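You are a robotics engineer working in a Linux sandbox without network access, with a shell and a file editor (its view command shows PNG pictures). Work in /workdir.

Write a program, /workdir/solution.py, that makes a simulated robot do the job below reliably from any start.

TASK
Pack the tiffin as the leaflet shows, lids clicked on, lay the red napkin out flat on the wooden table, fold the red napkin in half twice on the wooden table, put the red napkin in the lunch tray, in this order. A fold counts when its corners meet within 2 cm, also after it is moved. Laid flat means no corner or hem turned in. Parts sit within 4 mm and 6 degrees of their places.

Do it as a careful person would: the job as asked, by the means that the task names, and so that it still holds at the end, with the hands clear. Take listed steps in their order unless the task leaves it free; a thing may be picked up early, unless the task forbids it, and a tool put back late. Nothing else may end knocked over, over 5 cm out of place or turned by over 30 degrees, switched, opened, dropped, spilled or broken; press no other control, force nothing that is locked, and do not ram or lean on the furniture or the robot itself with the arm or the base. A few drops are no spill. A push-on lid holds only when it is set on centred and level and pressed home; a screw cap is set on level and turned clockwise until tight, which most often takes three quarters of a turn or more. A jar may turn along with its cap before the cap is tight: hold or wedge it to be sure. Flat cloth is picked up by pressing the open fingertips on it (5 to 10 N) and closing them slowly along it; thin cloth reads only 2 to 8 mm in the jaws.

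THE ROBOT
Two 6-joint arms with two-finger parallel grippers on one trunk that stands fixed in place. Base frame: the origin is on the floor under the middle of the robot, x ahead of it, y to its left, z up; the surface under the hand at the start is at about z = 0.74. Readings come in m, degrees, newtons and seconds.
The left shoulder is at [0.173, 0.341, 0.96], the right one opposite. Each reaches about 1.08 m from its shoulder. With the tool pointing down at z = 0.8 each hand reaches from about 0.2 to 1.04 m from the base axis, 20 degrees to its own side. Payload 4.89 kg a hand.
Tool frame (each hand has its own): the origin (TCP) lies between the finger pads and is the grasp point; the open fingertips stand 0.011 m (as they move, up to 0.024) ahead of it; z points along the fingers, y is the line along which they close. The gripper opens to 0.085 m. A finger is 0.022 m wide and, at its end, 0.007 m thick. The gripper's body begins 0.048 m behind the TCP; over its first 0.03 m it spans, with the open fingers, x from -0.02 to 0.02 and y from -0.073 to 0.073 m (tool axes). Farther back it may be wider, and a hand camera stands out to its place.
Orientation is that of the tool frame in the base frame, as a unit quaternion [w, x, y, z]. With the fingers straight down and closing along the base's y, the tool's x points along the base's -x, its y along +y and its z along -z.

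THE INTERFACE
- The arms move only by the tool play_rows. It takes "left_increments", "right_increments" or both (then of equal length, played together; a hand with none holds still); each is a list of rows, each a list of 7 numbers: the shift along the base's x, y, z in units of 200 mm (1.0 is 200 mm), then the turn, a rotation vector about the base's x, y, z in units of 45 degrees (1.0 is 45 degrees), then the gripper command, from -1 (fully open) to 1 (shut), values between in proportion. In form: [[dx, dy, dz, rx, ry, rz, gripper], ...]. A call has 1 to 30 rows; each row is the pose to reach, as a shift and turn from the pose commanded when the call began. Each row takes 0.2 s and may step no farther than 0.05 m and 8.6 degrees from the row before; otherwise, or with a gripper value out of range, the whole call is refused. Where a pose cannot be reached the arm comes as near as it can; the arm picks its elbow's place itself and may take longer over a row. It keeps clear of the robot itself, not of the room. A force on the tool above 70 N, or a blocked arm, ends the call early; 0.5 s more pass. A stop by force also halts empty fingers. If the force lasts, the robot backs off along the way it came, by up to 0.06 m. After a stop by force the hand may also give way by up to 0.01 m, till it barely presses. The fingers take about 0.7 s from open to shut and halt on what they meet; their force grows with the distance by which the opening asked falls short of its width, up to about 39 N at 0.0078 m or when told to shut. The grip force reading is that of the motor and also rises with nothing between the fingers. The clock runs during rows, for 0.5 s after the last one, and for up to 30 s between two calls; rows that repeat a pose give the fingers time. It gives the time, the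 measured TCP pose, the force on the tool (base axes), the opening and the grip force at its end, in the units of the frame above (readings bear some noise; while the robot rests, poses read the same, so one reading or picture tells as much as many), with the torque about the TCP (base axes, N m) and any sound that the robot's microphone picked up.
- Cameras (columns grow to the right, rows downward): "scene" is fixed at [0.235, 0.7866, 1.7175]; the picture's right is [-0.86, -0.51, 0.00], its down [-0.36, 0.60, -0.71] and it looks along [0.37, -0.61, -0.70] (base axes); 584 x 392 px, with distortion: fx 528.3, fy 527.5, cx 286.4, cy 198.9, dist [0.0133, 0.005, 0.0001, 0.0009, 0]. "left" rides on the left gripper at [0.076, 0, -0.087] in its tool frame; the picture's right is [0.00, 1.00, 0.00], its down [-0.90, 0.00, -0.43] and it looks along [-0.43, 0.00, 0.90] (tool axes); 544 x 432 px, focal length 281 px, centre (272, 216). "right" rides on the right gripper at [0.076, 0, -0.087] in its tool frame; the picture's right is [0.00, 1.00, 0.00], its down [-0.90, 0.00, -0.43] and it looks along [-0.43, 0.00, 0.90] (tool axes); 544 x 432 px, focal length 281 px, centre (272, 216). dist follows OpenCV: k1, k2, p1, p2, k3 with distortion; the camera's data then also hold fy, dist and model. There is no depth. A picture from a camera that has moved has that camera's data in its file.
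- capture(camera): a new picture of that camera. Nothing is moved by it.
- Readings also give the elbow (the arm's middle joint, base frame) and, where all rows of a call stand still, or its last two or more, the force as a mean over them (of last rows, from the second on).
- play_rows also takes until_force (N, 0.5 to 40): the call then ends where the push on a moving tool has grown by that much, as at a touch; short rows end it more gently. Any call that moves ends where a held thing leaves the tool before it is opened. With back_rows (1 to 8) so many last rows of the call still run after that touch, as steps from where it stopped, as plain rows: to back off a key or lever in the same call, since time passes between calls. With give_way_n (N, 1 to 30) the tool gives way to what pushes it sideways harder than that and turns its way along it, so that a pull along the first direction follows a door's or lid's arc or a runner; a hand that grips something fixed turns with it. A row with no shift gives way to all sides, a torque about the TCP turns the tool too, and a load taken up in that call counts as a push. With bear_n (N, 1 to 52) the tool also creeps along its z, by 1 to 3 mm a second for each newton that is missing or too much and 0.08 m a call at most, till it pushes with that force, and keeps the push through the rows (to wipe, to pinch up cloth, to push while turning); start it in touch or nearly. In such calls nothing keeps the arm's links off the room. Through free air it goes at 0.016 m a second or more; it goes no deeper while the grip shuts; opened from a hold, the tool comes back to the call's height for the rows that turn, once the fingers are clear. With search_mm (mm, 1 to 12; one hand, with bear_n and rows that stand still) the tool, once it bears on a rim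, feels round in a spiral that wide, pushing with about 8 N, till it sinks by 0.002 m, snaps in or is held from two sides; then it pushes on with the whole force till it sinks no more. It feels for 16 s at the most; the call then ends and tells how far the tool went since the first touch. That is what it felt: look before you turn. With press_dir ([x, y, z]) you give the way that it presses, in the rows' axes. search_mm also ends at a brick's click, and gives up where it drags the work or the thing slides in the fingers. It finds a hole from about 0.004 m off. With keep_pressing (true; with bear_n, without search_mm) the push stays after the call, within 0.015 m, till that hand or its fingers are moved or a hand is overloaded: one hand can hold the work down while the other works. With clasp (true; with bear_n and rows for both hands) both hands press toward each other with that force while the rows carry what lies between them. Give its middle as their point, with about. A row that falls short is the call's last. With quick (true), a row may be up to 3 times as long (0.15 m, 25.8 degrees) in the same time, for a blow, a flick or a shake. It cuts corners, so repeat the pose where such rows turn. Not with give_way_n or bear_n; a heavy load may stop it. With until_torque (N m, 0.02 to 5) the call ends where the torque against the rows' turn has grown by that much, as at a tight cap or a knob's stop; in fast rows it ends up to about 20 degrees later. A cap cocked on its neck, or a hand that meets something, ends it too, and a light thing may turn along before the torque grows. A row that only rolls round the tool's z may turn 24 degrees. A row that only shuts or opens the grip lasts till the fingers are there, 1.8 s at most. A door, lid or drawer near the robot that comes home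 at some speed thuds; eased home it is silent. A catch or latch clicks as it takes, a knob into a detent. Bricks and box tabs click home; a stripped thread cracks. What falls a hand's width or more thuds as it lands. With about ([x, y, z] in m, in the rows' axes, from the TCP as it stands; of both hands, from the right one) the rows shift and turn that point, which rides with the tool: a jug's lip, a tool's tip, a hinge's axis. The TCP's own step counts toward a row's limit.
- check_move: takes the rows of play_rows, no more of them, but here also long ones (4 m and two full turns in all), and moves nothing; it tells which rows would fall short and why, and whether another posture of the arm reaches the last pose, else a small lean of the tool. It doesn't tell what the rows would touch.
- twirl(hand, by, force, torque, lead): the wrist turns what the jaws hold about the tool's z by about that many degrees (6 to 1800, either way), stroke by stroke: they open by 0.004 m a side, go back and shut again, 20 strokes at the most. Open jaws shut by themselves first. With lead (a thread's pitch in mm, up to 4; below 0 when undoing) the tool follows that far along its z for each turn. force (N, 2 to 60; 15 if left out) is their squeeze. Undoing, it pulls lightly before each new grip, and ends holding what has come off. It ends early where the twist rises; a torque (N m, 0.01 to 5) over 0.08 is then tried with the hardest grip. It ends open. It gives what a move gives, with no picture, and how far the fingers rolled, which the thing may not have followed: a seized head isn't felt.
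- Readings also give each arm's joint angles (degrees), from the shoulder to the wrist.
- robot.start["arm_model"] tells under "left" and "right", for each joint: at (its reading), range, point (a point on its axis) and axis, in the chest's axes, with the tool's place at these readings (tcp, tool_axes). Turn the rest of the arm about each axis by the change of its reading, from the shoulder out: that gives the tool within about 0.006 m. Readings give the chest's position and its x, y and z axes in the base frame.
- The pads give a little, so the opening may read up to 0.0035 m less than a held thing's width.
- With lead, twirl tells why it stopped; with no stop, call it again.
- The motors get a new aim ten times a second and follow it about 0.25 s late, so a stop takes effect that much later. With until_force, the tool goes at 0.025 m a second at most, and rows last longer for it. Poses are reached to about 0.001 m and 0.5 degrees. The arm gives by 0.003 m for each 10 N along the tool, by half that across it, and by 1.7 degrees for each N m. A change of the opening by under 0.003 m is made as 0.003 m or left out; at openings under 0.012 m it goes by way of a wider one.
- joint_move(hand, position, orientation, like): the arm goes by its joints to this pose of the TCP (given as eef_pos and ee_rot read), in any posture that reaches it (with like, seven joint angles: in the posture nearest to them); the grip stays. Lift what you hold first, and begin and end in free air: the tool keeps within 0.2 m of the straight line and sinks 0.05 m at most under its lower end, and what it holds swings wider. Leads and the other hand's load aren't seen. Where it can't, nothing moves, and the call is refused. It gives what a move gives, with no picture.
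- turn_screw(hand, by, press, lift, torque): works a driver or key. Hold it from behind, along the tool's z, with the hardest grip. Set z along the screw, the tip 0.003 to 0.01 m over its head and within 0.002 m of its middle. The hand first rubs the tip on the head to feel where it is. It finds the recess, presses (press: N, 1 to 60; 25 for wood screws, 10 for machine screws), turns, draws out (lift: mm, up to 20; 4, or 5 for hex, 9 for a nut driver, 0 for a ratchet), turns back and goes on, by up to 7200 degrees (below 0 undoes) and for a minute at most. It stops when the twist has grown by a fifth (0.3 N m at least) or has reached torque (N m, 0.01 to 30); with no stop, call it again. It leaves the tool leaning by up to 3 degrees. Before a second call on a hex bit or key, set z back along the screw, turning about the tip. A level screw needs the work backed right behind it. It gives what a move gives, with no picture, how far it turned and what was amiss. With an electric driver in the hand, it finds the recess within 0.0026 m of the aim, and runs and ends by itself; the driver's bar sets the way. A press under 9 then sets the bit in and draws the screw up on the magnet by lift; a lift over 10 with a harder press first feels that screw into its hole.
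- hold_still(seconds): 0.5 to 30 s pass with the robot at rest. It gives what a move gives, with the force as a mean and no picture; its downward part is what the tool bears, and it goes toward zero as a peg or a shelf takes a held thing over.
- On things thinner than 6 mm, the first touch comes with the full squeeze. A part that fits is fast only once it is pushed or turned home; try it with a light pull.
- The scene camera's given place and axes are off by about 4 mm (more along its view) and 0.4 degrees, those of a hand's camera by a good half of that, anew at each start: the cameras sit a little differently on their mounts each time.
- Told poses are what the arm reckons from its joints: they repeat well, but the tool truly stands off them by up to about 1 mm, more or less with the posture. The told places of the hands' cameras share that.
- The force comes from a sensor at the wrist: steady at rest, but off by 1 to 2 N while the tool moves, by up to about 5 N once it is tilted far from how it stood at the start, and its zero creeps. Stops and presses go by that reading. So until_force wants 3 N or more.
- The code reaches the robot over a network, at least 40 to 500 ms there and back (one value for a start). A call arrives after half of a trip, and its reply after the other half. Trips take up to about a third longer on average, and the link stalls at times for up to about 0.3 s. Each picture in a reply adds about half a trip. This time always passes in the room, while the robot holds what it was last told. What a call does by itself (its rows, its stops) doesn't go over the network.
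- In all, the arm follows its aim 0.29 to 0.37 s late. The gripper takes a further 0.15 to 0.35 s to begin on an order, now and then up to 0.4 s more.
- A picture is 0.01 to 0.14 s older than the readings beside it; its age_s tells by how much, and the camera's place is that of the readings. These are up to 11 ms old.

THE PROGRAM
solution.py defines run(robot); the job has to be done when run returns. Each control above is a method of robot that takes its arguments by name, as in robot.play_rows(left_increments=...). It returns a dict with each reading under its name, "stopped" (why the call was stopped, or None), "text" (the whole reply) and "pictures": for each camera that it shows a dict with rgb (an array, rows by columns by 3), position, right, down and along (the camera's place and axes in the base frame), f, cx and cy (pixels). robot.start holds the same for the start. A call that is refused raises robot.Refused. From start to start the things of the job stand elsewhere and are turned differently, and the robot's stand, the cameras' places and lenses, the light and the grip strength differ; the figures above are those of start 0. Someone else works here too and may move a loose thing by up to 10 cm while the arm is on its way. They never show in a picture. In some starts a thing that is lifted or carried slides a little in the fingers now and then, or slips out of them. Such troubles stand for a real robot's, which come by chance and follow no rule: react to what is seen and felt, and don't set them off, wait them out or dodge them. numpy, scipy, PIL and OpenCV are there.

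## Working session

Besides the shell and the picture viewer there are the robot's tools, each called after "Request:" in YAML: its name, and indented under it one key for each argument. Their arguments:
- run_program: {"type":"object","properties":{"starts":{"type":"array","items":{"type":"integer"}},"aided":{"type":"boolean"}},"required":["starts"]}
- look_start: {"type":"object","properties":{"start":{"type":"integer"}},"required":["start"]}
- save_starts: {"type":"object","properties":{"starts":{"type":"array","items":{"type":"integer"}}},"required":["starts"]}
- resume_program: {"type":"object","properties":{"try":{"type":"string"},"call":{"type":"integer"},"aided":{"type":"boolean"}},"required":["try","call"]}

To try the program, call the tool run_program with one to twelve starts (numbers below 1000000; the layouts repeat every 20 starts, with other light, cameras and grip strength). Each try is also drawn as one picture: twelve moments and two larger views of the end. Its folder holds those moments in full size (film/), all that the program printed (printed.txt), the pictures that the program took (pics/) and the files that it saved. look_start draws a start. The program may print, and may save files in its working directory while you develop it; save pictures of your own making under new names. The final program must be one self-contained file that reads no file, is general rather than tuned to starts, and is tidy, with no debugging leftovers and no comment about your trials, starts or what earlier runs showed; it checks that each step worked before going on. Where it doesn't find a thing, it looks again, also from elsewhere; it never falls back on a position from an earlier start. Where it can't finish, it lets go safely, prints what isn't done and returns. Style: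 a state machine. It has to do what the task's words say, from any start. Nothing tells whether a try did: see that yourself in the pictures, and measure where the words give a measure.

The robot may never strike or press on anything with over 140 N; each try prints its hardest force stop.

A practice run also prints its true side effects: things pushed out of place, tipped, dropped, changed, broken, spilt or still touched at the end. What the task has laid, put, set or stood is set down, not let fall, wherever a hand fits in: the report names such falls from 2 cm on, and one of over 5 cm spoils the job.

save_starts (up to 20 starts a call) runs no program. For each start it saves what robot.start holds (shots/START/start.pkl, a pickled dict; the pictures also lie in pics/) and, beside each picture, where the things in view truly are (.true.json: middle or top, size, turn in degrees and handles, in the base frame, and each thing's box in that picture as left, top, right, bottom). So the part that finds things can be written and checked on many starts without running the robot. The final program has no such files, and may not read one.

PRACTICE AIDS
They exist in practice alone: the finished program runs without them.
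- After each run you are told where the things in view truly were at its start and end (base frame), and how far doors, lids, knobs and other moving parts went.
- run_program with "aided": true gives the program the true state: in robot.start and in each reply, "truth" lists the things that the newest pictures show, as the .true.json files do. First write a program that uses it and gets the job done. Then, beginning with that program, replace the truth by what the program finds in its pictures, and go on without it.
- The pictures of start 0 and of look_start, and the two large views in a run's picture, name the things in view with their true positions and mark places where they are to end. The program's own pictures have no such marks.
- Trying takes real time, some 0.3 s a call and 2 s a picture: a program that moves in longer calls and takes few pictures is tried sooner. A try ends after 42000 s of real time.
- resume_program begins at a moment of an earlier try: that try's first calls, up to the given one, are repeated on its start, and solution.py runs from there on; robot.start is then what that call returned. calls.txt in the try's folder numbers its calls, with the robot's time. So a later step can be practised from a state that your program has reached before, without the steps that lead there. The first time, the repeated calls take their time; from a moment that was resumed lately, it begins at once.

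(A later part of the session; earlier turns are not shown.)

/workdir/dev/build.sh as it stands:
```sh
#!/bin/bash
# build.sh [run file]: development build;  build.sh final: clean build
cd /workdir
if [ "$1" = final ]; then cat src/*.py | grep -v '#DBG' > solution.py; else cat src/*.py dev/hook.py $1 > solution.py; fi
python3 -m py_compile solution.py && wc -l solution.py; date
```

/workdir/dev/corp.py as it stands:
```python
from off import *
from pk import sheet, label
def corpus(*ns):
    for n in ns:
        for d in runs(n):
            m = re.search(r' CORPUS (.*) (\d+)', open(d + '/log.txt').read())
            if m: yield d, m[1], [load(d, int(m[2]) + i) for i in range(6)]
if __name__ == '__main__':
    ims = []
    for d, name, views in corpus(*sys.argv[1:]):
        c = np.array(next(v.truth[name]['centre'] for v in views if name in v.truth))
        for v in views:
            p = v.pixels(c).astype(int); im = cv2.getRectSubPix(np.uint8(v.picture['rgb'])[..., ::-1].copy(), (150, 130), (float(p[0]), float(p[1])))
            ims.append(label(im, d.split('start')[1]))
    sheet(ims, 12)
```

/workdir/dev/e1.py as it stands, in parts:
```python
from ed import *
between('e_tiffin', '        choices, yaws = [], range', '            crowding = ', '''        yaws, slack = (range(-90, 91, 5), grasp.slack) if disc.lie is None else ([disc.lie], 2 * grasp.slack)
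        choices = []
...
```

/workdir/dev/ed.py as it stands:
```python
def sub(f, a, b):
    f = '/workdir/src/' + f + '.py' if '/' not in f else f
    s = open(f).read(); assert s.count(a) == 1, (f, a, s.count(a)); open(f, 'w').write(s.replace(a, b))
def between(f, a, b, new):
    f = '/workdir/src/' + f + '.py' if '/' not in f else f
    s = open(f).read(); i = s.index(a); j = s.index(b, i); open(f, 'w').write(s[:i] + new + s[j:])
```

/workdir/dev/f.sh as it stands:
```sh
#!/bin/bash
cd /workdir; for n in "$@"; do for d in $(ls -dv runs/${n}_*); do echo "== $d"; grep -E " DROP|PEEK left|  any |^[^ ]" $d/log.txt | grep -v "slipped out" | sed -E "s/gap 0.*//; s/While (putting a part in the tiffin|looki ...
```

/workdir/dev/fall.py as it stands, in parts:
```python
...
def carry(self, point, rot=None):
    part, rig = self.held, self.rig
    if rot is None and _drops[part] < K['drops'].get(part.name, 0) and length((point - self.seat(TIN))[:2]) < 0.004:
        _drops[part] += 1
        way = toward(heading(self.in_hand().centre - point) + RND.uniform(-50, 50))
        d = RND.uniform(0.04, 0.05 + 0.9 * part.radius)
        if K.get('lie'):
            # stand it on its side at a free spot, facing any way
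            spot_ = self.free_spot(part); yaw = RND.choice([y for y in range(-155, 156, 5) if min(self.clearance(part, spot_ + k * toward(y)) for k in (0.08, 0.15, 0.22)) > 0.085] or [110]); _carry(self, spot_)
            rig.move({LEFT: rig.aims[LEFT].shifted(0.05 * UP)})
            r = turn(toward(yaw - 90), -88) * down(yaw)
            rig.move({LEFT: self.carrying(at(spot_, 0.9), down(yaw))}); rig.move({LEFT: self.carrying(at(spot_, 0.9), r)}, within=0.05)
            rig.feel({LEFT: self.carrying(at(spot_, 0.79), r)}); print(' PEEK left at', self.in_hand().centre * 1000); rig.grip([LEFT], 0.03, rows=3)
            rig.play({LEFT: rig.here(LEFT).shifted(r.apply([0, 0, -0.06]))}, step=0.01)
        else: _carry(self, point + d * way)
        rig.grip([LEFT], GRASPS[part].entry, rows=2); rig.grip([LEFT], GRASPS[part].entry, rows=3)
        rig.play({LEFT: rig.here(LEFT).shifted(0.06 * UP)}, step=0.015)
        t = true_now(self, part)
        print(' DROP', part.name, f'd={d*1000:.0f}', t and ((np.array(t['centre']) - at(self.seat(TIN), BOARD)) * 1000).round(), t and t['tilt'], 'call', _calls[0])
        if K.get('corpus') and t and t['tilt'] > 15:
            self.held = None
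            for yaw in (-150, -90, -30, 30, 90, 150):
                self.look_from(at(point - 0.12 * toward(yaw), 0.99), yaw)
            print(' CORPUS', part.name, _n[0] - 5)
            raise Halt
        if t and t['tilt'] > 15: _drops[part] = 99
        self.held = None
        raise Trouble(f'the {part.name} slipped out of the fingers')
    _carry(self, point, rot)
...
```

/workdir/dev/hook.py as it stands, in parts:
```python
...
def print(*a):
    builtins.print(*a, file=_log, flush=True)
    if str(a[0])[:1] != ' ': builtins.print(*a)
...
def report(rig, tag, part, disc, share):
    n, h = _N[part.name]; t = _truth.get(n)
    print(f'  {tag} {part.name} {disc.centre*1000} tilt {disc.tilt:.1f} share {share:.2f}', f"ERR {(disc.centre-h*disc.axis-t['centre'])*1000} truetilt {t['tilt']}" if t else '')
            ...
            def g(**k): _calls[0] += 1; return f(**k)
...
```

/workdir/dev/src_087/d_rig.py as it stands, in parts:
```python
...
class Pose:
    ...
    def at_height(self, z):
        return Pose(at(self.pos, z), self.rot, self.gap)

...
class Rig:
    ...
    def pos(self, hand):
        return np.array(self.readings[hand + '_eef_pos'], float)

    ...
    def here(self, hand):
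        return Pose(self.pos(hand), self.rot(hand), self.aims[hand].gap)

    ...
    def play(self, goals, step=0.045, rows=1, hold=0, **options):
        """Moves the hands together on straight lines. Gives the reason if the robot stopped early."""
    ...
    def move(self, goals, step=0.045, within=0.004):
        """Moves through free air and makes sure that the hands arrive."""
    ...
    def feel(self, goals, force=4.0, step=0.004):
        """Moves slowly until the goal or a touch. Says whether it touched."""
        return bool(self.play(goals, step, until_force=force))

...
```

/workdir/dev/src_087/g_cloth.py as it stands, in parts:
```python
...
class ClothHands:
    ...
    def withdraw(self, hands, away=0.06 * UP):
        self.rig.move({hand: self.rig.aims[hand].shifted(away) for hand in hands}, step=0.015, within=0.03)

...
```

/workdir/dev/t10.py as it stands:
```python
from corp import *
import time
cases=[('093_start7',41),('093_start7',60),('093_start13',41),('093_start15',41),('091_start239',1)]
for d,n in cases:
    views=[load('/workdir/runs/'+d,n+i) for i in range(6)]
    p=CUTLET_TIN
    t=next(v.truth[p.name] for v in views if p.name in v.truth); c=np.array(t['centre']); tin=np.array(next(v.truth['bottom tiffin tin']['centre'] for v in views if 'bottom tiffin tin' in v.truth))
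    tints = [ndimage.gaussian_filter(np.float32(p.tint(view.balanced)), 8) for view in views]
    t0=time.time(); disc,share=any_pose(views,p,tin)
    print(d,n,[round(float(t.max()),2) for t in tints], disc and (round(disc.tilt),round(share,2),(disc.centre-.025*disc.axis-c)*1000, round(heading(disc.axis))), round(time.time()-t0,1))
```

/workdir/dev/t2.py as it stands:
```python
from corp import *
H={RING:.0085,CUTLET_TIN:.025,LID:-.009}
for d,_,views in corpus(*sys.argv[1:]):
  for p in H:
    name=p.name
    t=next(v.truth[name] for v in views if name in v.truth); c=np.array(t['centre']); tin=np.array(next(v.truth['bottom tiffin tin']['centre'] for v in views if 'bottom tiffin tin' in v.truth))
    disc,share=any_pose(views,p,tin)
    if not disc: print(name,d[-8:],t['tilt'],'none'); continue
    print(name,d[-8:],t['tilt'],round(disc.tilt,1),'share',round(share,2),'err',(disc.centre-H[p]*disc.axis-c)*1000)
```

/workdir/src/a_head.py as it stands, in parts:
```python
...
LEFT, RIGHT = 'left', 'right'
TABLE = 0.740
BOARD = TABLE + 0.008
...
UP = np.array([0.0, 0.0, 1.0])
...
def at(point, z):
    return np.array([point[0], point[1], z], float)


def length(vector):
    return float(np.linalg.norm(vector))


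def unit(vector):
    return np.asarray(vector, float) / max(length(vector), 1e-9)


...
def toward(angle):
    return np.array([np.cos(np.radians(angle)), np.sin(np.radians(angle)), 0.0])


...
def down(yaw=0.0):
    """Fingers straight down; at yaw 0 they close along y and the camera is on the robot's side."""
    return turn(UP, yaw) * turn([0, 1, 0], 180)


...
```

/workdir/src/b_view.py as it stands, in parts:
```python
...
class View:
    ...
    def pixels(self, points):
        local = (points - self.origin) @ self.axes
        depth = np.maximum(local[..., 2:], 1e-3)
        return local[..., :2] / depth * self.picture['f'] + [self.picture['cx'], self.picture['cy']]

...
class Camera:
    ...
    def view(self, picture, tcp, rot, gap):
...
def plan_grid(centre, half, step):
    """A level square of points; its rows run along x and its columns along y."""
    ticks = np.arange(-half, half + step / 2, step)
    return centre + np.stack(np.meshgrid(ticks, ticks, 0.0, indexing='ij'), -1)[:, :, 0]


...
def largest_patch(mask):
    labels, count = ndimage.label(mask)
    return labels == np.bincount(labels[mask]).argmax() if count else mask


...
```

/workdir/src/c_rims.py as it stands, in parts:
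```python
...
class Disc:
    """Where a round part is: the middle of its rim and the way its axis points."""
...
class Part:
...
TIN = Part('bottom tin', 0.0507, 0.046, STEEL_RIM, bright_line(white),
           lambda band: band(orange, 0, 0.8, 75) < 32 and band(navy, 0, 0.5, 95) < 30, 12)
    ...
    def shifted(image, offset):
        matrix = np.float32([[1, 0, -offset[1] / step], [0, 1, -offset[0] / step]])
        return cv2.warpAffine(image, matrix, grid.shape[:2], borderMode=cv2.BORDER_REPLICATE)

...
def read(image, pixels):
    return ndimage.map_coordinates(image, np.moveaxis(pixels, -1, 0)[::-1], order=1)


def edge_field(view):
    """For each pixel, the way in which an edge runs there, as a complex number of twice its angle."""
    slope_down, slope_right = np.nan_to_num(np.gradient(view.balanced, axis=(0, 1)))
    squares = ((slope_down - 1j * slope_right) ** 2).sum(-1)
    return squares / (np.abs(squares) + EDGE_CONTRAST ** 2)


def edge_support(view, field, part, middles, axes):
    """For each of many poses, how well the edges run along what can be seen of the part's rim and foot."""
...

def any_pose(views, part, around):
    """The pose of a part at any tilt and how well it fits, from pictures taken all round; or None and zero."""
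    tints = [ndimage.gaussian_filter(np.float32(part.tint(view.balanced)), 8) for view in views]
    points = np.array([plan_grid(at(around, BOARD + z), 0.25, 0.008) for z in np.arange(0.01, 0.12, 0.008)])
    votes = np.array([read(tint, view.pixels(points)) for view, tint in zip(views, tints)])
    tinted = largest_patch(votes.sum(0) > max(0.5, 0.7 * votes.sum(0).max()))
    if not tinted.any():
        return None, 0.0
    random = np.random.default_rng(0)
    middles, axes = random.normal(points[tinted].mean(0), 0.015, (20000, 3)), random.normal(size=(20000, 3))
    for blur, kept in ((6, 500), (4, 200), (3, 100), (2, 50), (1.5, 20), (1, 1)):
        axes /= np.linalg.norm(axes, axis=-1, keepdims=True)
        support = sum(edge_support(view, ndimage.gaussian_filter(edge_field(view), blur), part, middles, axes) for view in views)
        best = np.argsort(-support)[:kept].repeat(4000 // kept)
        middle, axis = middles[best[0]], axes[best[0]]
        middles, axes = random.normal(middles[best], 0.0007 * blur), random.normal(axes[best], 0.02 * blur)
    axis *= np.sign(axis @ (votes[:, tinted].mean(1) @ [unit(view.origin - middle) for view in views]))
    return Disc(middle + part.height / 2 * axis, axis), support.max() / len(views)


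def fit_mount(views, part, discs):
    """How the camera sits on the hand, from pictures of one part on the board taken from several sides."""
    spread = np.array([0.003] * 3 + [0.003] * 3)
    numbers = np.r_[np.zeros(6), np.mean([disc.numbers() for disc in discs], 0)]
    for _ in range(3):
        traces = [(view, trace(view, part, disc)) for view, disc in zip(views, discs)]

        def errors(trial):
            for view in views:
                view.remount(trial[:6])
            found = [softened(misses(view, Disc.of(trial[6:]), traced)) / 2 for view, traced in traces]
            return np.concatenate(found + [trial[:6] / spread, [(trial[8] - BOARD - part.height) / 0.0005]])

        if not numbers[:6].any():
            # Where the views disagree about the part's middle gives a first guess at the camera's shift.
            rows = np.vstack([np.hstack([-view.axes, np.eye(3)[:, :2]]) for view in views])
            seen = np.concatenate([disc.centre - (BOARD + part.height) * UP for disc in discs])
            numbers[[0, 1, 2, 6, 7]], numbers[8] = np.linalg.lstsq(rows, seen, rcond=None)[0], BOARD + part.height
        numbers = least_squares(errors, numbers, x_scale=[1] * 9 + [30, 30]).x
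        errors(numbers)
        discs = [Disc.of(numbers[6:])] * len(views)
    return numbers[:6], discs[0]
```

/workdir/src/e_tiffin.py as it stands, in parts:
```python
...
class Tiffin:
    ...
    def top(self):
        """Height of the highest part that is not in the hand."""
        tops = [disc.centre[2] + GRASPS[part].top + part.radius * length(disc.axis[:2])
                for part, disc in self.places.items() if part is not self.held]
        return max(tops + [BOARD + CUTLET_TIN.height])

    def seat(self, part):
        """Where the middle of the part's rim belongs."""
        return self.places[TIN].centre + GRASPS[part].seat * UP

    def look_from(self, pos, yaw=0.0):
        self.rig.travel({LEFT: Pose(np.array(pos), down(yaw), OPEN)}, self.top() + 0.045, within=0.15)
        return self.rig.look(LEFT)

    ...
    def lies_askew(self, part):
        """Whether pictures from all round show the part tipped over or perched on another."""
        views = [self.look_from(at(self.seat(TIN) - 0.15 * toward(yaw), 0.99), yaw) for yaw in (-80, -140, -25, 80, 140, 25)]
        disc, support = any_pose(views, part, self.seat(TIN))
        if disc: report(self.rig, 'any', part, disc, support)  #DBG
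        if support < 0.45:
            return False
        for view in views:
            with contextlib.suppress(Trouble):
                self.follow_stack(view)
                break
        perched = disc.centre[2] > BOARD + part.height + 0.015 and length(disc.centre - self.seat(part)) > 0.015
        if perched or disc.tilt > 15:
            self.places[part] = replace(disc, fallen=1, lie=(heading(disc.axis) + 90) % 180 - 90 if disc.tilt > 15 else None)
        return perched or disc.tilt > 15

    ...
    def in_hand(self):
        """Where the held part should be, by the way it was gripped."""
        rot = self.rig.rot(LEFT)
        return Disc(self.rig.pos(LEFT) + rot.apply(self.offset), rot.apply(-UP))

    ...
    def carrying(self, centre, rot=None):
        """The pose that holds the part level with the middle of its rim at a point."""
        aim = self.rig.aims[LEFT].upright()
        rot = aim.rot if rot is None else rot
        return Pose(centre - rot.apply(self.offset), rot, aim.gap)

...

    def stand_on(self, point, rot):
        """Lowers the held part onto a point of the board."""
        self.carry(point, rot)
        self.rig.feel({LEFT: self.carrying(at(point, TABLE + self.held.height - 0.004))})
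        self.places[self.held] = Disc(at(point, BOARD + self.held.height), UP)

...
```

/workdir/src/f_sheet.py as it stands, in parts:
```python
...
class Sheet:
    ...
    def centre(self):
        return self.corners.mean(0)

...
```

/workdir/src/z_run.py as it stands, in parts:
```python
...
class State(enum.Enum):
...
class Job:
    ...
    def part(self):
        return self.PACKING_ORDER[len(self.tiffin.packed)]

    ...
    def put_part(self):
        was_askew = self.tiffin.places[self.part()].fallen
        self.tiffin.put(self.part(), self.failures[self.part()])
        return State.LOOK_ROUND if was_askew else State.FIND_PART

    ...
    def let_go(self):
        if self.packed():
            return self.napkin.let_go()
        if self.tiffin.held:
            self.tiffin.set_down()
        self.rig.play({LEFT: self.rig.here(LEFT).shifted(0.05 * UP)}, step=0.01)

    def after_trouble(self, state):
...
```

```bash
cd /workdir/dev && python3 - <<'E'
from ed import *
between('c_rims', "def any_pose(", "def fit_mount", '''def tinted_spot(views, part, around):
    """Where near a point pictures taken all round show the part's own colour, and the way it faces; else None."""
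    tints = [ndimage.gaussian_filter(np.float32(part.tint(view.balanced)), 8) for view in views]
    points = np.array([plan_grid(at(around, BOARD + z), 0.25, 0.008) for z in np.arange(0.01, 0.12, 0.008)])
    votes = np.array([read(tint, view.pixels(points)) for view, tint in zip(views, tints)])
    tinted = largest_patch(votes.sum(0) > max(0.25, 0.7 * votes.sum(0).max()))
    if not tinted.any():
        return None
    point = points[tinted].mean(0)
    return Disc(point, unit(votes[:, tinted].mean(1) @ [unit(view.origin - point) for view in views]))


def any_pose(views, part, guess):
    """The pose of a part at any tilt near a rough guess, and how well it fits the views."""
    random = np.random.default_rng(0)
    middles, axes = random.normal(guess.centre, 0.018, (40000, 3)), random.normal(size=(40000, 3))
    for blur, kept in ((6, 500), (4, 200), (3, 100), (2, 50), (1.5, 20), (1, 1)):
        axes /= np.linalg.norm(axes, axis=-1, keepdims=True)
        support = sum(edge_support(view, ndimage.gaussian_filter(edge_field(view), blur), part, middles, axes) for view in views)
        lowest = middles[:, 2] - part.radius * np.hypot(*axes[:, :2].T) - part.height / 2 * np.abs(axes[:, 2])
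        support[lowest < TABLE - 0.004] = 0
        best = np.argsort(-support)[:kept].repeat(4000 // kept)
        middle, axis = middles[best[0]], axes[best[0]] * np.copysign(1, axes[best[0]] @ guess.axis)
        middles, axes = random.normal(middles[best], 0.0007 * blur), random.normal(axes[best], 0.02 * blur)
    return Disc(middle + part.height / 2 * axis, axis), support.max() / len(views)


''')
between('e_tiffin', "        views = [self.look_from(at(self.seat(TIN) - 0.15", "        if support < 0.45:", '''        around = stack = self.seat(TIN)
        for _ in range(2):
            views = [self.look_from(at(around - 0.15 * toward(yaw), 0.99), yaw) for yaw in (-80, -140, -25, 80, 140, 25)]
            guess = tinted_spot(views, part, stack)
            if not guess:
                return False
            aside = at(guess.centre - stack, 0)
            if length(aside) < 0.09:
                break
            around = stack + unit(aside) * min(length(aside), 0.13)
        disc, support = any_pose(views, part, guess)
        report(self.rig, 'any', part, disc, support)  #DBG
''')
sub('z_run', """        self.rig.play({LEFT: self.rig.here(LEFT).shifted(0.05 * UP)}, step=0.01)
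""", """        self.tiffin.withdraw()
""")
sub('e_tiffin', """    def stand_on(self, point, rot):""", """    def withdraw(self):
        \"\"\"Lifts the empty hand clear of the parts and unwinds its wrist.\"\"\"
        rig = self.rig
        clear = rig.here(LEFT).at_height(max(min(rig.pos(LEFT)[2], 1.0), self.top()) + 0.05)
        rig.play({LEFT: clear}, step=0.01)
        rig.move({LEFT: replace(clear, rot=down())}, within=0.15)

    def stand_on(self, point, rot):""")
sub('/workdir/dev/t2.py', "disc,share=any_pose(views,p,tin)", "g=tinted_spot(views,p,tin); disc,share=any_pose(views,p,g) if g else (None,0)")
sub('/workdir/dev/t10.py', "disc,share=any_pose(views,p,tin)", "g=tinted_spot(views,p,tin); print((g.centre-c)*1000); disc,share=any_pose(views,p,g) if g else (None,0)")
E
python3 t10.py; python3 t2.py 089
```

```text
[18.1 27.8  2.6]
093_start7 41 [0.49, 0.08, 0.0, 0.41, 0.0, 0.0] (86, np.float64(0.65), array([ 1.4,  2.4, -2.5]), 91) 2.9
[16.1 30.1  2.4]
093_start7 60 [0.47, 0.09, 0.0, 0.35, 0.02, 0.0] (87, np.float64(0.64), array([ 1.1,  2.5, -1.6]), 91) 2.9
[30.8 11.2 -2.7]
093_start13 41 [0.32, 0.49, 0.0, 0.32, 0.0, 0.0] (90, np.float64(0.59), array([-0.8,  1.3,  0.4]), 65) 2.9
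cooling ring 9_start0 0 3.2 share 0.61 err [0.6 0.1 0.9]
cutlet tin 9_start0 23 23.1 share 0.86 err [-0.2  0.2 -0.5]
tiffin lid 9_start0 0 1.9 share 0.91 err [ 0.2 -0.3 -0.1]
cooling ring 9_start1 0 3.2 share 0.98 err [-0.1  1.6  2.4]
cutlet tin 9_start1 40 40.4 share 0.76 err [ 1.   2.3 -0.2]
tiffin lid 9_start1 0 0.3 share 0.72 err [-0.3  1.7  1.6]
cooling ring 9_start2 0 4.8 share 0.65 err [-0.7  0.4 -0.8]
cutlet tin 9_start2 0 0.8 share 1.05 err [-0.3 -0.8 -1.3]
tiffin lid 9_start2 180 none
cooling ring 9_start3 34 33.5 share 1.04 err [ 1.   1.6 -0. ]
cutlet tin 9_start3 0 1.4 share 0.99 err [-0.1  0.2 -2.1]
tiffin lid 9_start3 0 1.1 share 0.85 err [ 0.2 -0.6  0.4]
cooling ring 9_start5 55 54.9 share 0.98 err [-1.1  2.4 -0.3]
cutlet tin 9_start5 0 1.1 share 1.02 err [-1.1  0.1 -2.1]
tiffin lid 9_start5 0 1.4 share 0.9 err [-1.2 -0.7  0.8]
cooling ring 9_start6 0 0.6 share 0.79 err [ 0.6 -0.4  0.6]
cutlet tin 9_start6 48 47.5 share 0.73 err [-1.5 -0.1 -1.5]
tiffin lid 9_start6 0 1.0 share 0.91 err [-0.8 -0.3  0.5]
cooling ring 9_start7 0 19.7 share 0.62 err [ -4.4 -29.5  57.5]
cutlet tin 9_start7 20 21.7 share 0.87 err [ 0.1  1.3 -1.9]
tiffin lid 9_start7 0 2.1 share 0.82 err [-0.6  0.  -0.5]
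cooling ring 9_start8 0 2.6 share 1.02 err [0.8 0.4 0.7]
cutlet tin 9_start8 44 45.2 share 0.67 err [-0.5 -0.8 -0.6]
tiffin lid 9_start8 0 1.9 share 0.9 err [-0.8 -0.9 -0.3]
cooling ring 9_start9 0 1.9 share 0.68 err [-0.8 -0.5  2.1]
cutlet tin 9_start9 0 1.5 share 0.91 err [ 1.   0.2 -0.9]
tiffin lid 9_start9 53 52.9 share 0.61 err [-0.9  1.   0.8]
cooling ring _start12 39 38.4 share 1.09 err [-0.1  0.9  0.1]
cutlet tin _start12 0 0.7 share 0.98 err [-0.   0.  -2.3]
tiffin lid _start12 0 1.6 share 0.9 err [-0.4 -0.2 -0.2]
cooling ring _start13 32 31.5 share 1.1 err [-0.3  0.9  0.3]
cutlet tin _start13 0 2.2 share 1.01 err [-1.3  1.4 -3.8]
tiffin lid _start13 0 0.6 share 0.95 err [-0.7  0.7 -0.2]Traceback (most recent call last):
  File "/workdir/dev/t10.py", line 9, in <module>
    t0=time.time(); g=tinted_spot(views,p,tin); print((g.centre-c)*1000); disc,share=any_pose(views,p,g) if g else (None,0)
                                                       ^^^^^^^^
AttributeError: 'NoneType' object has no attribute 'centre'
```

```bash
cd /workdir/dev && python3 - <<'E'
from ed import *
sub('c_rims', "guess.centre, 0.018,", "guess.centre, 0.015,")
between('e_tiffin', "        around = stack = self.seat(TIN)", "        for view in views:\n            with", '''        views = []
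        for reach in (0.15, 0.25):
            views += [self.look_from(at(self.seat(TIN) - reach * toward(yaw), 0.99), yaw) for yaw in (-80, -140, -25, 80, 140, 25)]
            guess = tinted_spot(views, part, self.seat(TIN))
            disc, support = any_pose(views[:6], part, guess) if guess else (None, 0.0)
            if disc: report(self.rig, 'any', part, disc, support)  #DBG
            if support > 0.45:
                break
        else:
            return False
''')
sub('z_run', "return State.LOOK_ROUND if was_askew else State.FIND_PART", "return State.STAND_TIN if was_askew else State.FIND_PART")
sub('/workdir/dev/t10.py', "print((g.centre-c)*1000); ", "")
sub('/workdir/dev/fall.py', "rig.feel({LEFT: self.carrying(at(spot_, 0.79), r)});", "rig.feel({LEFT: self.carrying(at(spot_, 0.79), r)}); assert self.in_hand().centre[2] < 0.82;")
sub('/workdir/dev/fall.py', "for y in range(-155, 156, 5)", "for y in range(-155, 146, 5)")
E
python3 t10.py; cd ..; dev/build.sh dev/fall.py
```

```text
093_start7 41 [0.49, 0.08, 0.0, 0.41, 0.0, 0.0] (87, np.float64(0.65), array([ 1. ,  2.3, -2.9]), 91) 2.8
093_start7 60 [0.47, 0.09, 0.0, 0.35, 0.02, 0.0] (87, np.float64(0.64), array([ 0.8,  2.6, -1.4]), 91) 2.8
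093_start13 41 [0.32, 0.49, 0.0, 0.32, 0.0, 0.0] (89, np.float64(0.59), array([-0.4,  1.5,  0.7]), 65) 2.9
093_start15 41 [0.39, 0.62, 0.0, 0.07, 0.36, 0.0] None 0.1
091_start239 1 [0.69, 0.09, 0.0, 0.43, 0.0, 0.0] (91, np.float64(0.67), array([-0.9,  0.8,  1.3]), 108) 2.8
2058 solution.py
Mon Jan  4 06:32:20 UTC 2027
```

Request:
run_program:
  starts: [1,5,7,9,13,15]
  aided: true

```text
start 1: the program ran to its end; ended at 333 s after 159 calls; force stops 0; side effects: none; picture: runs/094_start1/film.png
truly, at the start (base frame, m): bottom tiffin tin middle [0.576, 0.119, 0.771], turned -90.0 degrees; mini mayo tub middle [0.446, 0.218, 0.762], turned -34.0 degrees; cooling ring middle [0.581, 0.251, 0.758], turned -90.0 degrees; cutlet tin middle [0.714, 0.119, 0.773], turned -90.0 degrees; white tub lid middle [0.471, 0.113, 0.755], turned 20.0 degrees; tiffin lid middle [0.714, 0.249, 0.765], turned -90.0 degrees; red napkin middle [0.634, -0.143, 0.754], its own corners [[0.801, -0.059, 0.741], [0.794, -0.238, 0.744], [0.469, -0.228, 0.741], [0.473, -0.063, 0.742]], 40% lying open; wooden table top [0.793, -0.145, 0.74], turned -90.0 degrees; lunch tray top [0.591, -0.473, 0.744], turned -90.0 degrees; tiffin board middle [0.606, 0.183, 0.744], turned -90.0 degrees; lunch tray middle [0.591, -0.473, 0.749], turned -90.0 degrees; tiffin leaflet middle [0.981, -0.025, 0.873], turned -90.0 degrees
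truly, at the end (base frame, m): bottom tiffin tin middle [0.577, 0.118, 0.771], turned -90.0 degrees; cutlet tin middle [0.578, 0.118, 0.812], turned 1.0 degrees; tiffin lid middle [0.714, 0.249, 0.765], turned -90.0 degrees; red napkin middle [0.634, -0.143, 0.754], its own corners [[0.801, -0.059, 0.741], [0.794, -0.238, 0.744], [0.469, -0.228, 0.741], [0.473, -0.063, 0.742]], 40% lying open; lunch tray top [0.591, -0.473, 0.744], turned -90.0 degrees; tiffin board middle [0.606, 0.183, 0.744], turned -90.0 degrees; lunch tray middle [0.591, -0.473, 0.749], turned -90.0 degrees; tiffin leaflet middle [0.981, -0.025, 0.873], turned -90.0 degrees
While putting a part in the tiffin: the cutlet tin slipped out of the fingers
REACHED

start 5: the program ran to its end; ended at 333 s after 179 calls; force stops 0; side effects: none; picture: runs/094_start5/film.png
truly, at the start (base frame, m): bottom tiffin tin middle [0.726, 0.277, 0.771], turned -90.0 degrees; mini mayo tub middle [0.581, 0.424, 0.759], turned 161.0 degrees; cooling ring middle [0.731, 0.409, 0.758], turned -90.0 degrees; cutlet tin middle [0.864, 0.277, 0.773], turned -90.0 degrees; white tub lid middle [0.592, 0.307, 0.755], turned -14.0 degrees; tiffin lid middle [0.864, 0.407, 0.765], turned -90.0 degrees; red napkin middle [0.784, 0.007, 0.754], its own corners [[0.951, 0.091, 0.741], [0.944, -0.089, 0.744], [0.619, -0.078, 0.741], [0.623, 0.087, 0.742]], 40% lying open; wooden table top [0.942, 0.005, 0.74], turned -90.0 degrees; lunch tray top [0.741, -0.323, 0.744], turned -90.0 degrees; lunch tray middle [0.741, -0.323, 0.749], turned -90.0 degrees; tiffin board middle [0.756, 0.341, 0.744], turned -90.0 degrees
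truly, at the end (base frame, m): bottom tiffin tin middle [0.726, 0.277, 0.771], turned -90.0 degrees; cutlet tin middle [0.727, 0.276, 0.812], turned -27.0 degrees; tiffin lid middle [0.864, 0.407, 0.765], turned -90.0 degrees; red napkin middle [0.784, 0.007, 0.754], its own corners [[0.951, 0.091, 0.741], [0.944, -0.089, 0.744], [0.619, -0.078, 0.741], [0.623, 0.087, 0.742]], 40% lying open; wooden table top [0.942, 0.005, 0.74], turned -90.0 degrees; lunch tray top [0.741, -0.323, 0.744], turned -90.0 degrees; tiffin board middle [0.756, 0.341, 0.744], turned -90.0 degrees; lunch tray middle [0.741, -0.323, 0.749], turned -90.0 degrees; tiffin leaflet middle [1.131, 0.125, 0.873], turned -90.0 degrees
While putting a part in the tiffin: the cutlet tin slipped out of the fingers
REACHED

start 7: the program ran to its end; ended at 645 s after 292 calls; force stops 0; side effects: none; picture: runs/094_start7/film.png
truly, at the start (base frame, m): bottom tiffin tin middle [0.623, 0.177, 0.771], turned -90.0 degrees; mini mayo tub middle [0.519, 0.22, 0.762], turned -166.0 degrees; cooling ring middle [0.628, 0.309, 0.758], turned -90.0 degrees; cutlet tin middle [0.761, 0.177, 0.773], turned -90.0 degrees; white tub lid middle [0.524, 0.099, 0.751], turned 71.0 degrees; tiffin lid middle [0.761, 0.307, 0.765], turned -90.0 degrees; red napkin middle [0.684, -0.093, 0.754], its own corners [[0.851, -0.009, 0.741], [0.844, -0.188, 0.744], [0.519, -0.178, 0.741], [0.523, -0.013, 0.742]], 40% lying open; wooden table top [0.843, -0.095, 0.74], turned -90.0 degrees; lunch tray top [0.619, -0.427, 0.744], turned -92.0 degrees; tiffin board middle [0.653, 0.241, 0.744], turned -90.0 degrees; lunch tray middle [0.619, -0.427, 0.749], turned -92.0 degrees
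truly, at the end (base frame, m): bottom tiffin tin middle [0.624, 0.175, 0.771], turned -90.0 degrees; cutlet tin middle [0.623, 0.175, 0.812], turned 31.0 degrees; tiffin lid middle [0.761, 0.307, 0.765], turned -90.0 degrees; red napkin middle [0.684, -0.093, 0.754], its own corners [[0.851, -0.009, 0.741], [0.844, -0.188, 0.744], [0.519, -0.178, 0.741], [0.523, -0.013, 0.742]], 40% lying open; wooden table top [0.843, -0.095, 0.74], turned -90.0 degrees; lunch tray top [0.619, -0.427, 0.744], turned -92.0 degrees; tiffin board middle [0.653, 0.241, 0.744], turned -90.0 degrees; lunch tray middle [0.619, -0.427, 0.749], turned -92.0 degrees; tiffin leaflet middle [1.031, 0.025, 0.873], turned -90.0 degrees
While putting a part in the tiffin: the cutlet tin slipped out of the fingers
While seeing whether a part has tipped: a hand cannot get to where it should
While looking at a part: the cutlet tin is not to be seen
While looking at a part: the cutlet tin is not to be seen
REACHED

start 9: the program ran to its end; ended at 308 s after 185 calls; force stops 0; side effects: none; picture: runs/094_start9/film.png
truly, at the start (base frame, m): bottom tiffin tin middle [0.526, 0.319, 0.771], turned -90.0 degrees; mini mayo tub middle [0.425, 0.401, 0.762], turned -75.0 degrees; cooling ring middle [0.531, 0.451, 0.758], turned -90.0 degrees; cutlet tin middle [0.664, 0.319, 0.773], turned -90.0 degrees; white tub lid middle [0.389, 0.257, 0.751], turned -57.0 degrees; tiffin lid middle [0.664, 0.449, 0.765], turned -90.0 degrees; red napkin middle [0.584, 0.057, 0.754], its own corners [[0.751, 0.141, 0.741], [0.744, -0.039, 0.744], [0.419, -0.028, 0.741], [0.423, 0.137, 0.742]], 40% lying open; wooden table top [0.742, 0.055, 0.74], turned -90.0 degrees; lunch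 tray top [0.541, -0.273, 0.744], turned -90.0 degrees; tiffin board middle [0.556, 0.383, 0.744], turned -90.0 degrees; lunch tray middle [0.541, -0.273, 0.749], turned -90.0 degrees; tiffin leaflet middle [0.931, 0.175, 0.873], turned -90.0 degrees
truly, at the end (base frame, m): bottom tiffin tin middle [0.526, 0.319, 0.771], turned -90.0 degrees; cutlet tin middle [0.527, 0.318, 0.812], turned -29.0 degrees; tiffin lid middle [0.664, 0.449, 0.765], turned -90.0 degrees; red napkin middle [0.584, 0.057, 0.754], its own corners [[0.751, 0.141, 0.741], [0.744, -0.039, 0.744], [0.419, -0.028, 0.741], [0.423, 0.137, 0.742]], 40% lying open; wooden table top [0.742, 0.055, 0.74], turned -90.0 degrees; lunch tray top [0.541, -0.273, 0.744], turned -90.0 degrees; tiffin board middle [0.556, 0.383, 0.744], turned -90.0 degrees; lunch tray middle [0.541, -0.273, 0.749], turned -90.0 degrees; tiffin leaflet middle [0.931, 0.175, 0.873], turned -90.0 degrees
While putting a part in the tiffin: the cutlet tin slipped out of the fingers
REACHED

start 13: the program ran to its end; ended at 356 s after 177 calls; force stops 0; side effects: none; picture: runs/094_start13/film.png
truly, at the start (base frame, m): bottom tiffin tin middle [0.576, 0.219, 0.771], turned -90.0 degrees; mini mayo tub middle [0.432, 0.317, 0.76], turned -93.0 degrees; cooling ring middle [0.581, 0.351, 0.758], turned -90.0 degrees; cutlet tin middle [0.714, 0.219, 0.773], turned -90.0 degrees; white tub lid middle [0.464, 0.175, 0.755], turned -19.0 degrees; tiffin lid middle [0.714, 0.349, 0.765], turned -90.0 degrees; red napkin middle [0.634, -0.043, 0.754], its own corners [[0.801, 0.041, 0.741], [0.794, -0.138, 0.744], [0.469, -0.128, 0.741], [0.473, 0.037, 0.742]], 40% lying open; wooden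 table top [0.793, -0.045, 0.74], turned -90.0 degrees; lunch tray top [0.577, -0.373, 0.744], turned -90.0 degrees; lunch tray middle [0.577, -0.373, 0.749], turned -90.0 degrees; tiffin board middle [0.606, 0.283, 0.744], turned -90.0 degrees; tiffin leaflet middle [0.981, 0.075, 0.873], turned -90.0 degrees
truly, at the end (base frame, m): bottom tiffin tin middle [0.577, 0.22, 0.771], turned -90.0 degrees; cutlet tin middle [0.578, 0.219, 0.812], turned -36.0 degrees; tiffin lid middle [0.714, 0.349, 0.765], turned -90.0 degrees; red napkin middle [0.634, -0.043, 0.754], its own corners [[0.801, 0.041, 0.741], [0.794, -0.138, 0.744], [0.469, -0.128, 0.741], [0.473, 0.037, 0.742]], 40% lying open; wooden table top [0.793, -0.045, 0.74], turned -90.0 degrees; lunch tray top [0.577, -0.373, 0.744], turned -90.0 degrees; tiffin board middle [0.606, 0.283, 0.744], turned -90.0 degrees; lunch tray middle [0.577, -0.373, 0.749], turned -90.0 degrees; tiffin leaflet middle [0.981, 0.075, 0.873], turned -90.0 degrees
SEARCHED tub lid [ 1.5  2.2 -0.4]
While putting a part in the tiffin: the cutlet tin slipped out of the fingers
REACHED

start 15: the program ran to its end; ended at 333 s after 186 calls; force stops 0; side effects: none; picture: runs/094_start15/film.png
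truly, at the start (base frame, m): bottom tiffin tin middle [0.576, 0.169, 0.771], turned -90.0 degrees; mini mayo tub middle [0.438, 0.098, 0.759], turned -68.0 degrees; cooling ring middle [0.581, 0.301, 0.758], turned -90.0 degrees; cutlet tin middle [0.714, 0.169, 0.773], turned -90.0 degrees; white tub lid middle [0.478, 0.334, 0.755], turned 176.0 degrees; tiffin lid middle [0.714, 0.299, 0.765], turned -90.0 degrees; red napkin middle [0.634, -0.093, 0.754], its own corners [[0.801, -0.009, 0.741], [0.794, -0.188, 0.744], [0.469, -0.178, 0.741], [0.473, -0.013, 0.742]], 40% lying open; wooden table top [0.793, -0.095, 0.74], turned -90.0 degrees; lunch tray top [0.591, -0.423, 0.744], turned -90.0 degrees; lunch tray middle [0.591, -0.423, 0.749], turned -90.0 degrees; tiffin board middle [0.606, 0.233, 0.744], turned -90.0 degrees
truly, at the end (base frame, m): bottom tiffin tin middle [0.576, 0.169, 0.771], turned -90.0 degrees; cutlet tin middle [0.577, 0.168, 0.812], turned -27.0 degrees; tiffin lid middle [0.714, 0.299, 0.765], turned -90.0 degrees; red napkin middle [0.634, -0.093, 0.754], its own corners [[0.801, -0.009, 0.741], [0.794, -0.188, 0.744], [0.469, -0.178, 0.741], [0.473, -0.013, 0.742]], 40% lying open; wooden table top [0.793, -0.095, 0.74], turned -90.0 degrees; lunch tray top [0.591, -0.423, 0.744], turned -90.0 degrees; tiffin board middle [0.606, 0.233, 0.744], turned -90.0 degrees; lunch tray middle [0.591, -0.423, 0.749], turned -90.0 degrees; tiffin leaflet middle [0.981, 0.025, 0.873], turned -90.0 degrees
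While putting a part in the tiffin: the cutlet tin slipped out of the fingers
REACHED
```

```bash
cd /workdir && dev/f.sh 094; echo; grep -v "^  pic" runs/094_start7/log.txt | cut -c1-160 | sed -n '/STATE LOOK_ROUND/,+22p' | head -30
```

```text
== runs/094_start1
 PEEK left at [515.5 238. 801.7]; DROP cutlet tin d=83 [-62. 95. 52.] 90 call 111; any tilt 91.2 share 0.60 ERR [0.7 1.1 2.8] truetilt 90; PEEK left 0) ;REACHED;
== runs/094_start5
 PEEK left 0) ; PEEK left at [663.3 392.6 801.3]; DROP cutlet tin d=45 [-70. 94. 52.] 90 call 127; any tilt 86.2 share 0.57 ERR [ 0.5 4.3 -1.8] truetilt 90; PEEK left 0) ;REACHED;
== runs/094_start7
 PEEK left 0) ; PEEK left at [556.1 285.4 801.4]; DROP cutlet tin d=47 [-56. 89. 52.] 90 call 127;While seeing whether a part has tipped: a hand cannot get to where it should;: the cutlet tin is not to be seen; any tilt 91.0 share 0.66 ERR [0.3 1.3 0.9] truetilt 90; PEEK left 24) ;: the cutlet tin is not to be seen; any tilt 25.4 share 0.94 ERR [-0.4 0. -1.4] truetilt 24; PEEK left 0) ;REACHED;
== runs/094_start9
 PEEK left 0) ; PEEK left at [459.6 434.5 801. ]; DROP cutlet tin d=82 [-76. 95. 52.] 90 call 133; any tilt 88.1 share 0.52 ERR [0.7 2.7 0.9] truetilt 90; PEEK left 0) ;REACHED;
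== runs/094_start13
 PEEK left 0) ;SEARCHED tub lid [ 1.5 2.2 -0.4]; PEEK left at [508.8 332.5 802.8]; DROP cutlet tin d=54 [-79. 95. 52.] 90 call 129; any tilt 87.8 share 0.55 ERR [ 0.5 2.1 -0.9] truetilt 90; PEEK left 0) ;REACHED;
== runs/094_start15
 PEEK left 0) ; PEEK left at [515.3 284.4 801.4]; DROP cutlet tin d=57 [-72. 94. 52.] 90 call 134; any tilt 90.1 share 0.53 ERR [1.5 1.3 0.7] truetilt 90; PEEK left 0) ;REACHED;

 STATE LOOK_ROUND 3 219.1 call 129
      t=220.8 l p=[0.5671, 0.3513, 0.9138] e=[-30.1  26.9 -76.2] F=[-3.5, 4.3, -4.5] g=0.0255/0.1    REACH
      t=223.4 l p=[0.6464, 0.3172, 0.9499] e=[-91.8  44.1 -40.1] F=[-1.0, 0.6, -3.3] g=0.0852/0.2    REACH
      t=224.5 l p=[0.6452, 0.3187, 0.9498] e=[157.9  78.6 -40.2] F=[-0.7, 0.0, -3.7] g=0.0852/0.0    REACH
      t=225.5 l p=[0.6445, 0.3192, 0.9498] e=[157.2  79.1 -40.2] F=[-0.8, 0.1, -3.1] g=0.0852/0.1    REACH
      t=226.4 l p=[0.6431, 0.3205, 0.9498] e=[155.8  80.4 -40.2] F=[-1.2, 0.1, -3.4] g=0.0852/0.1    REACH
While seeing whether a part has tipped: a hand cannot get to where it should
      t=228.4 l p=[0.6434, 0.3201, 0.9997] e=[ 0.3 -0.4 -0.1] F=[-0.6, 0.9, -3.8] g=0.0852/0.0    
      t=233.6 l p=[0.6431, 0.3199, 1.0002] e=[ 0.  -0.6  0.4] F=[1.0, -1.1, 0.6] g=0.0852/0.1    
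 STATE STAND_TIN 3 233.6 call 138
      t=235.5 l p=[0.6442, 0.155, 0.8744] e=[-0.3 -0.5  0.4] F=[1.4, -0.3, 0.5] g=0.0852/0.0    
      t=239.1 l p=[0.6448, 0.1976, 0.8742] e=[ 0.3 -0.3  0.2] F=[0.1, -1.2, -0.3] g=0.0852/0.1    
  measure bottom tin [623.4 176.6 794.3] tilt 0.1 share 0.56 ERR [ 0.4 -0.4  0.3] truetilt 0
 STATE FIND_PART 3 239.1 call 142
      t=243.3 l p=[0.7828, 0.1557, 0.8787] e=[ 0.2 -0.3  0.7] F=[0.2, 0.1, 0.2] g=0.0852/0.1    
      t=245.8 l p=[0.7212, 0.1772, 1.0202] e=[-0.2  0.   0.2] F=[0.4, -0.7, -0.2] g=0.0852/0.2    
      t=255.8 l p=[0.6443, 0.1555, 0.9175] e=[-0.3  0.1  0.5] F=[0.6, -0.8, 0.1] g=0.0852/0.0    
      t=258.2 l p=[0.5198, 0.2698, 1.1002] e=[-0.2 -0.2  0.2] F=[0.3, 0.0, 0.2] g=0.0852/0.0    
      t=270.4 l p=[0.5496, 0.3999, 1.0505] e=[-0.4 -0.1  0.5] F=[0.5, -1.0, 0.0] g=0.0852/0.0    
      t=278.8 l p=[0.5495, 0.1396, 1.0505] e=[-0.5 -0.4  0.5] F=[0.1, -0.3, 0.4] g=0.0852/0.1    
      t=289.7 l p=[0.7201, 0.3602, 1.0202] e=[0.1 0.2 0.2] F=[0.2, -0.9, -0.1] g=0.0852/0.0    
      t=297.9 l p=[0.7202, 0.1798, 1.0201] e=[ 0.2 -0.2  0.1] F=[-0.2, -0.3, 0.4] g=0.0852/0.1    
      t=309.0 l p=[0.4201, 0.3006, 1.0202] e=[0.1 0.6 0.2] F=[0.3, -0.5, -0.5] g=0.0852/0.1    
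 STATE LOOK_ROUND 3 342.0 call 166
      t=344.8 l p=[0.5968, 0.3242, 0.9903] e=[-0.5 -0.1  0.3] F=[-0.2, -0.4, 0.2] g=0.0852/0.0    
      t=347.2 l p=[0.7381, 0.2731, 0.9903] e=[-0.2  0.1  0.3] F=[-0.8, -0.9, 0.4] g=0.0852/0.0    
      t=350.9 l p=[0.4874, 0.2401, 0.9904] e=[-0.   0.1  0.4] F=[0.0, -0.4, 0.1] g=0.0852/0.0    
      t=354.4 l p=[0.5971, 0.0284, 0.9902] e=[-0.2 -0.5  0.2] F=[0.0, -0.2, 0.5] g=0.0852/0.0    
      t=356.9 l p=[0.7384, 0.0798, 0.9903] e=[ 0.1 -0.4  0.3] F=[-0.1, -0.6, 0.3] g=0.0852/0.1    
      t=360.6 l p=[0.4874, 0.1127, 0.9906] e=[-0.  -0.5  0.6] F=[0.0, -1.2, 0.4] g=0.0852/0.1    
```

```bash
cd /workdir && dev/build.sh final && python3 -m pyflakes solution.py 2>&1 | head; grep -n "DBG\|peek\|_truth\|report(\|print(" solution.py; awk 'length > 135' solution.py | wc -l
```

```text
1906 solution.py
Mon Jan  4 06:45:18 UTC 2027
python3.13: No module named pyflakes
1898:            print('Not done:', ', '.join(job.not_done()))
1903:            print(f'While {state.value}: {trouble}')
2
```

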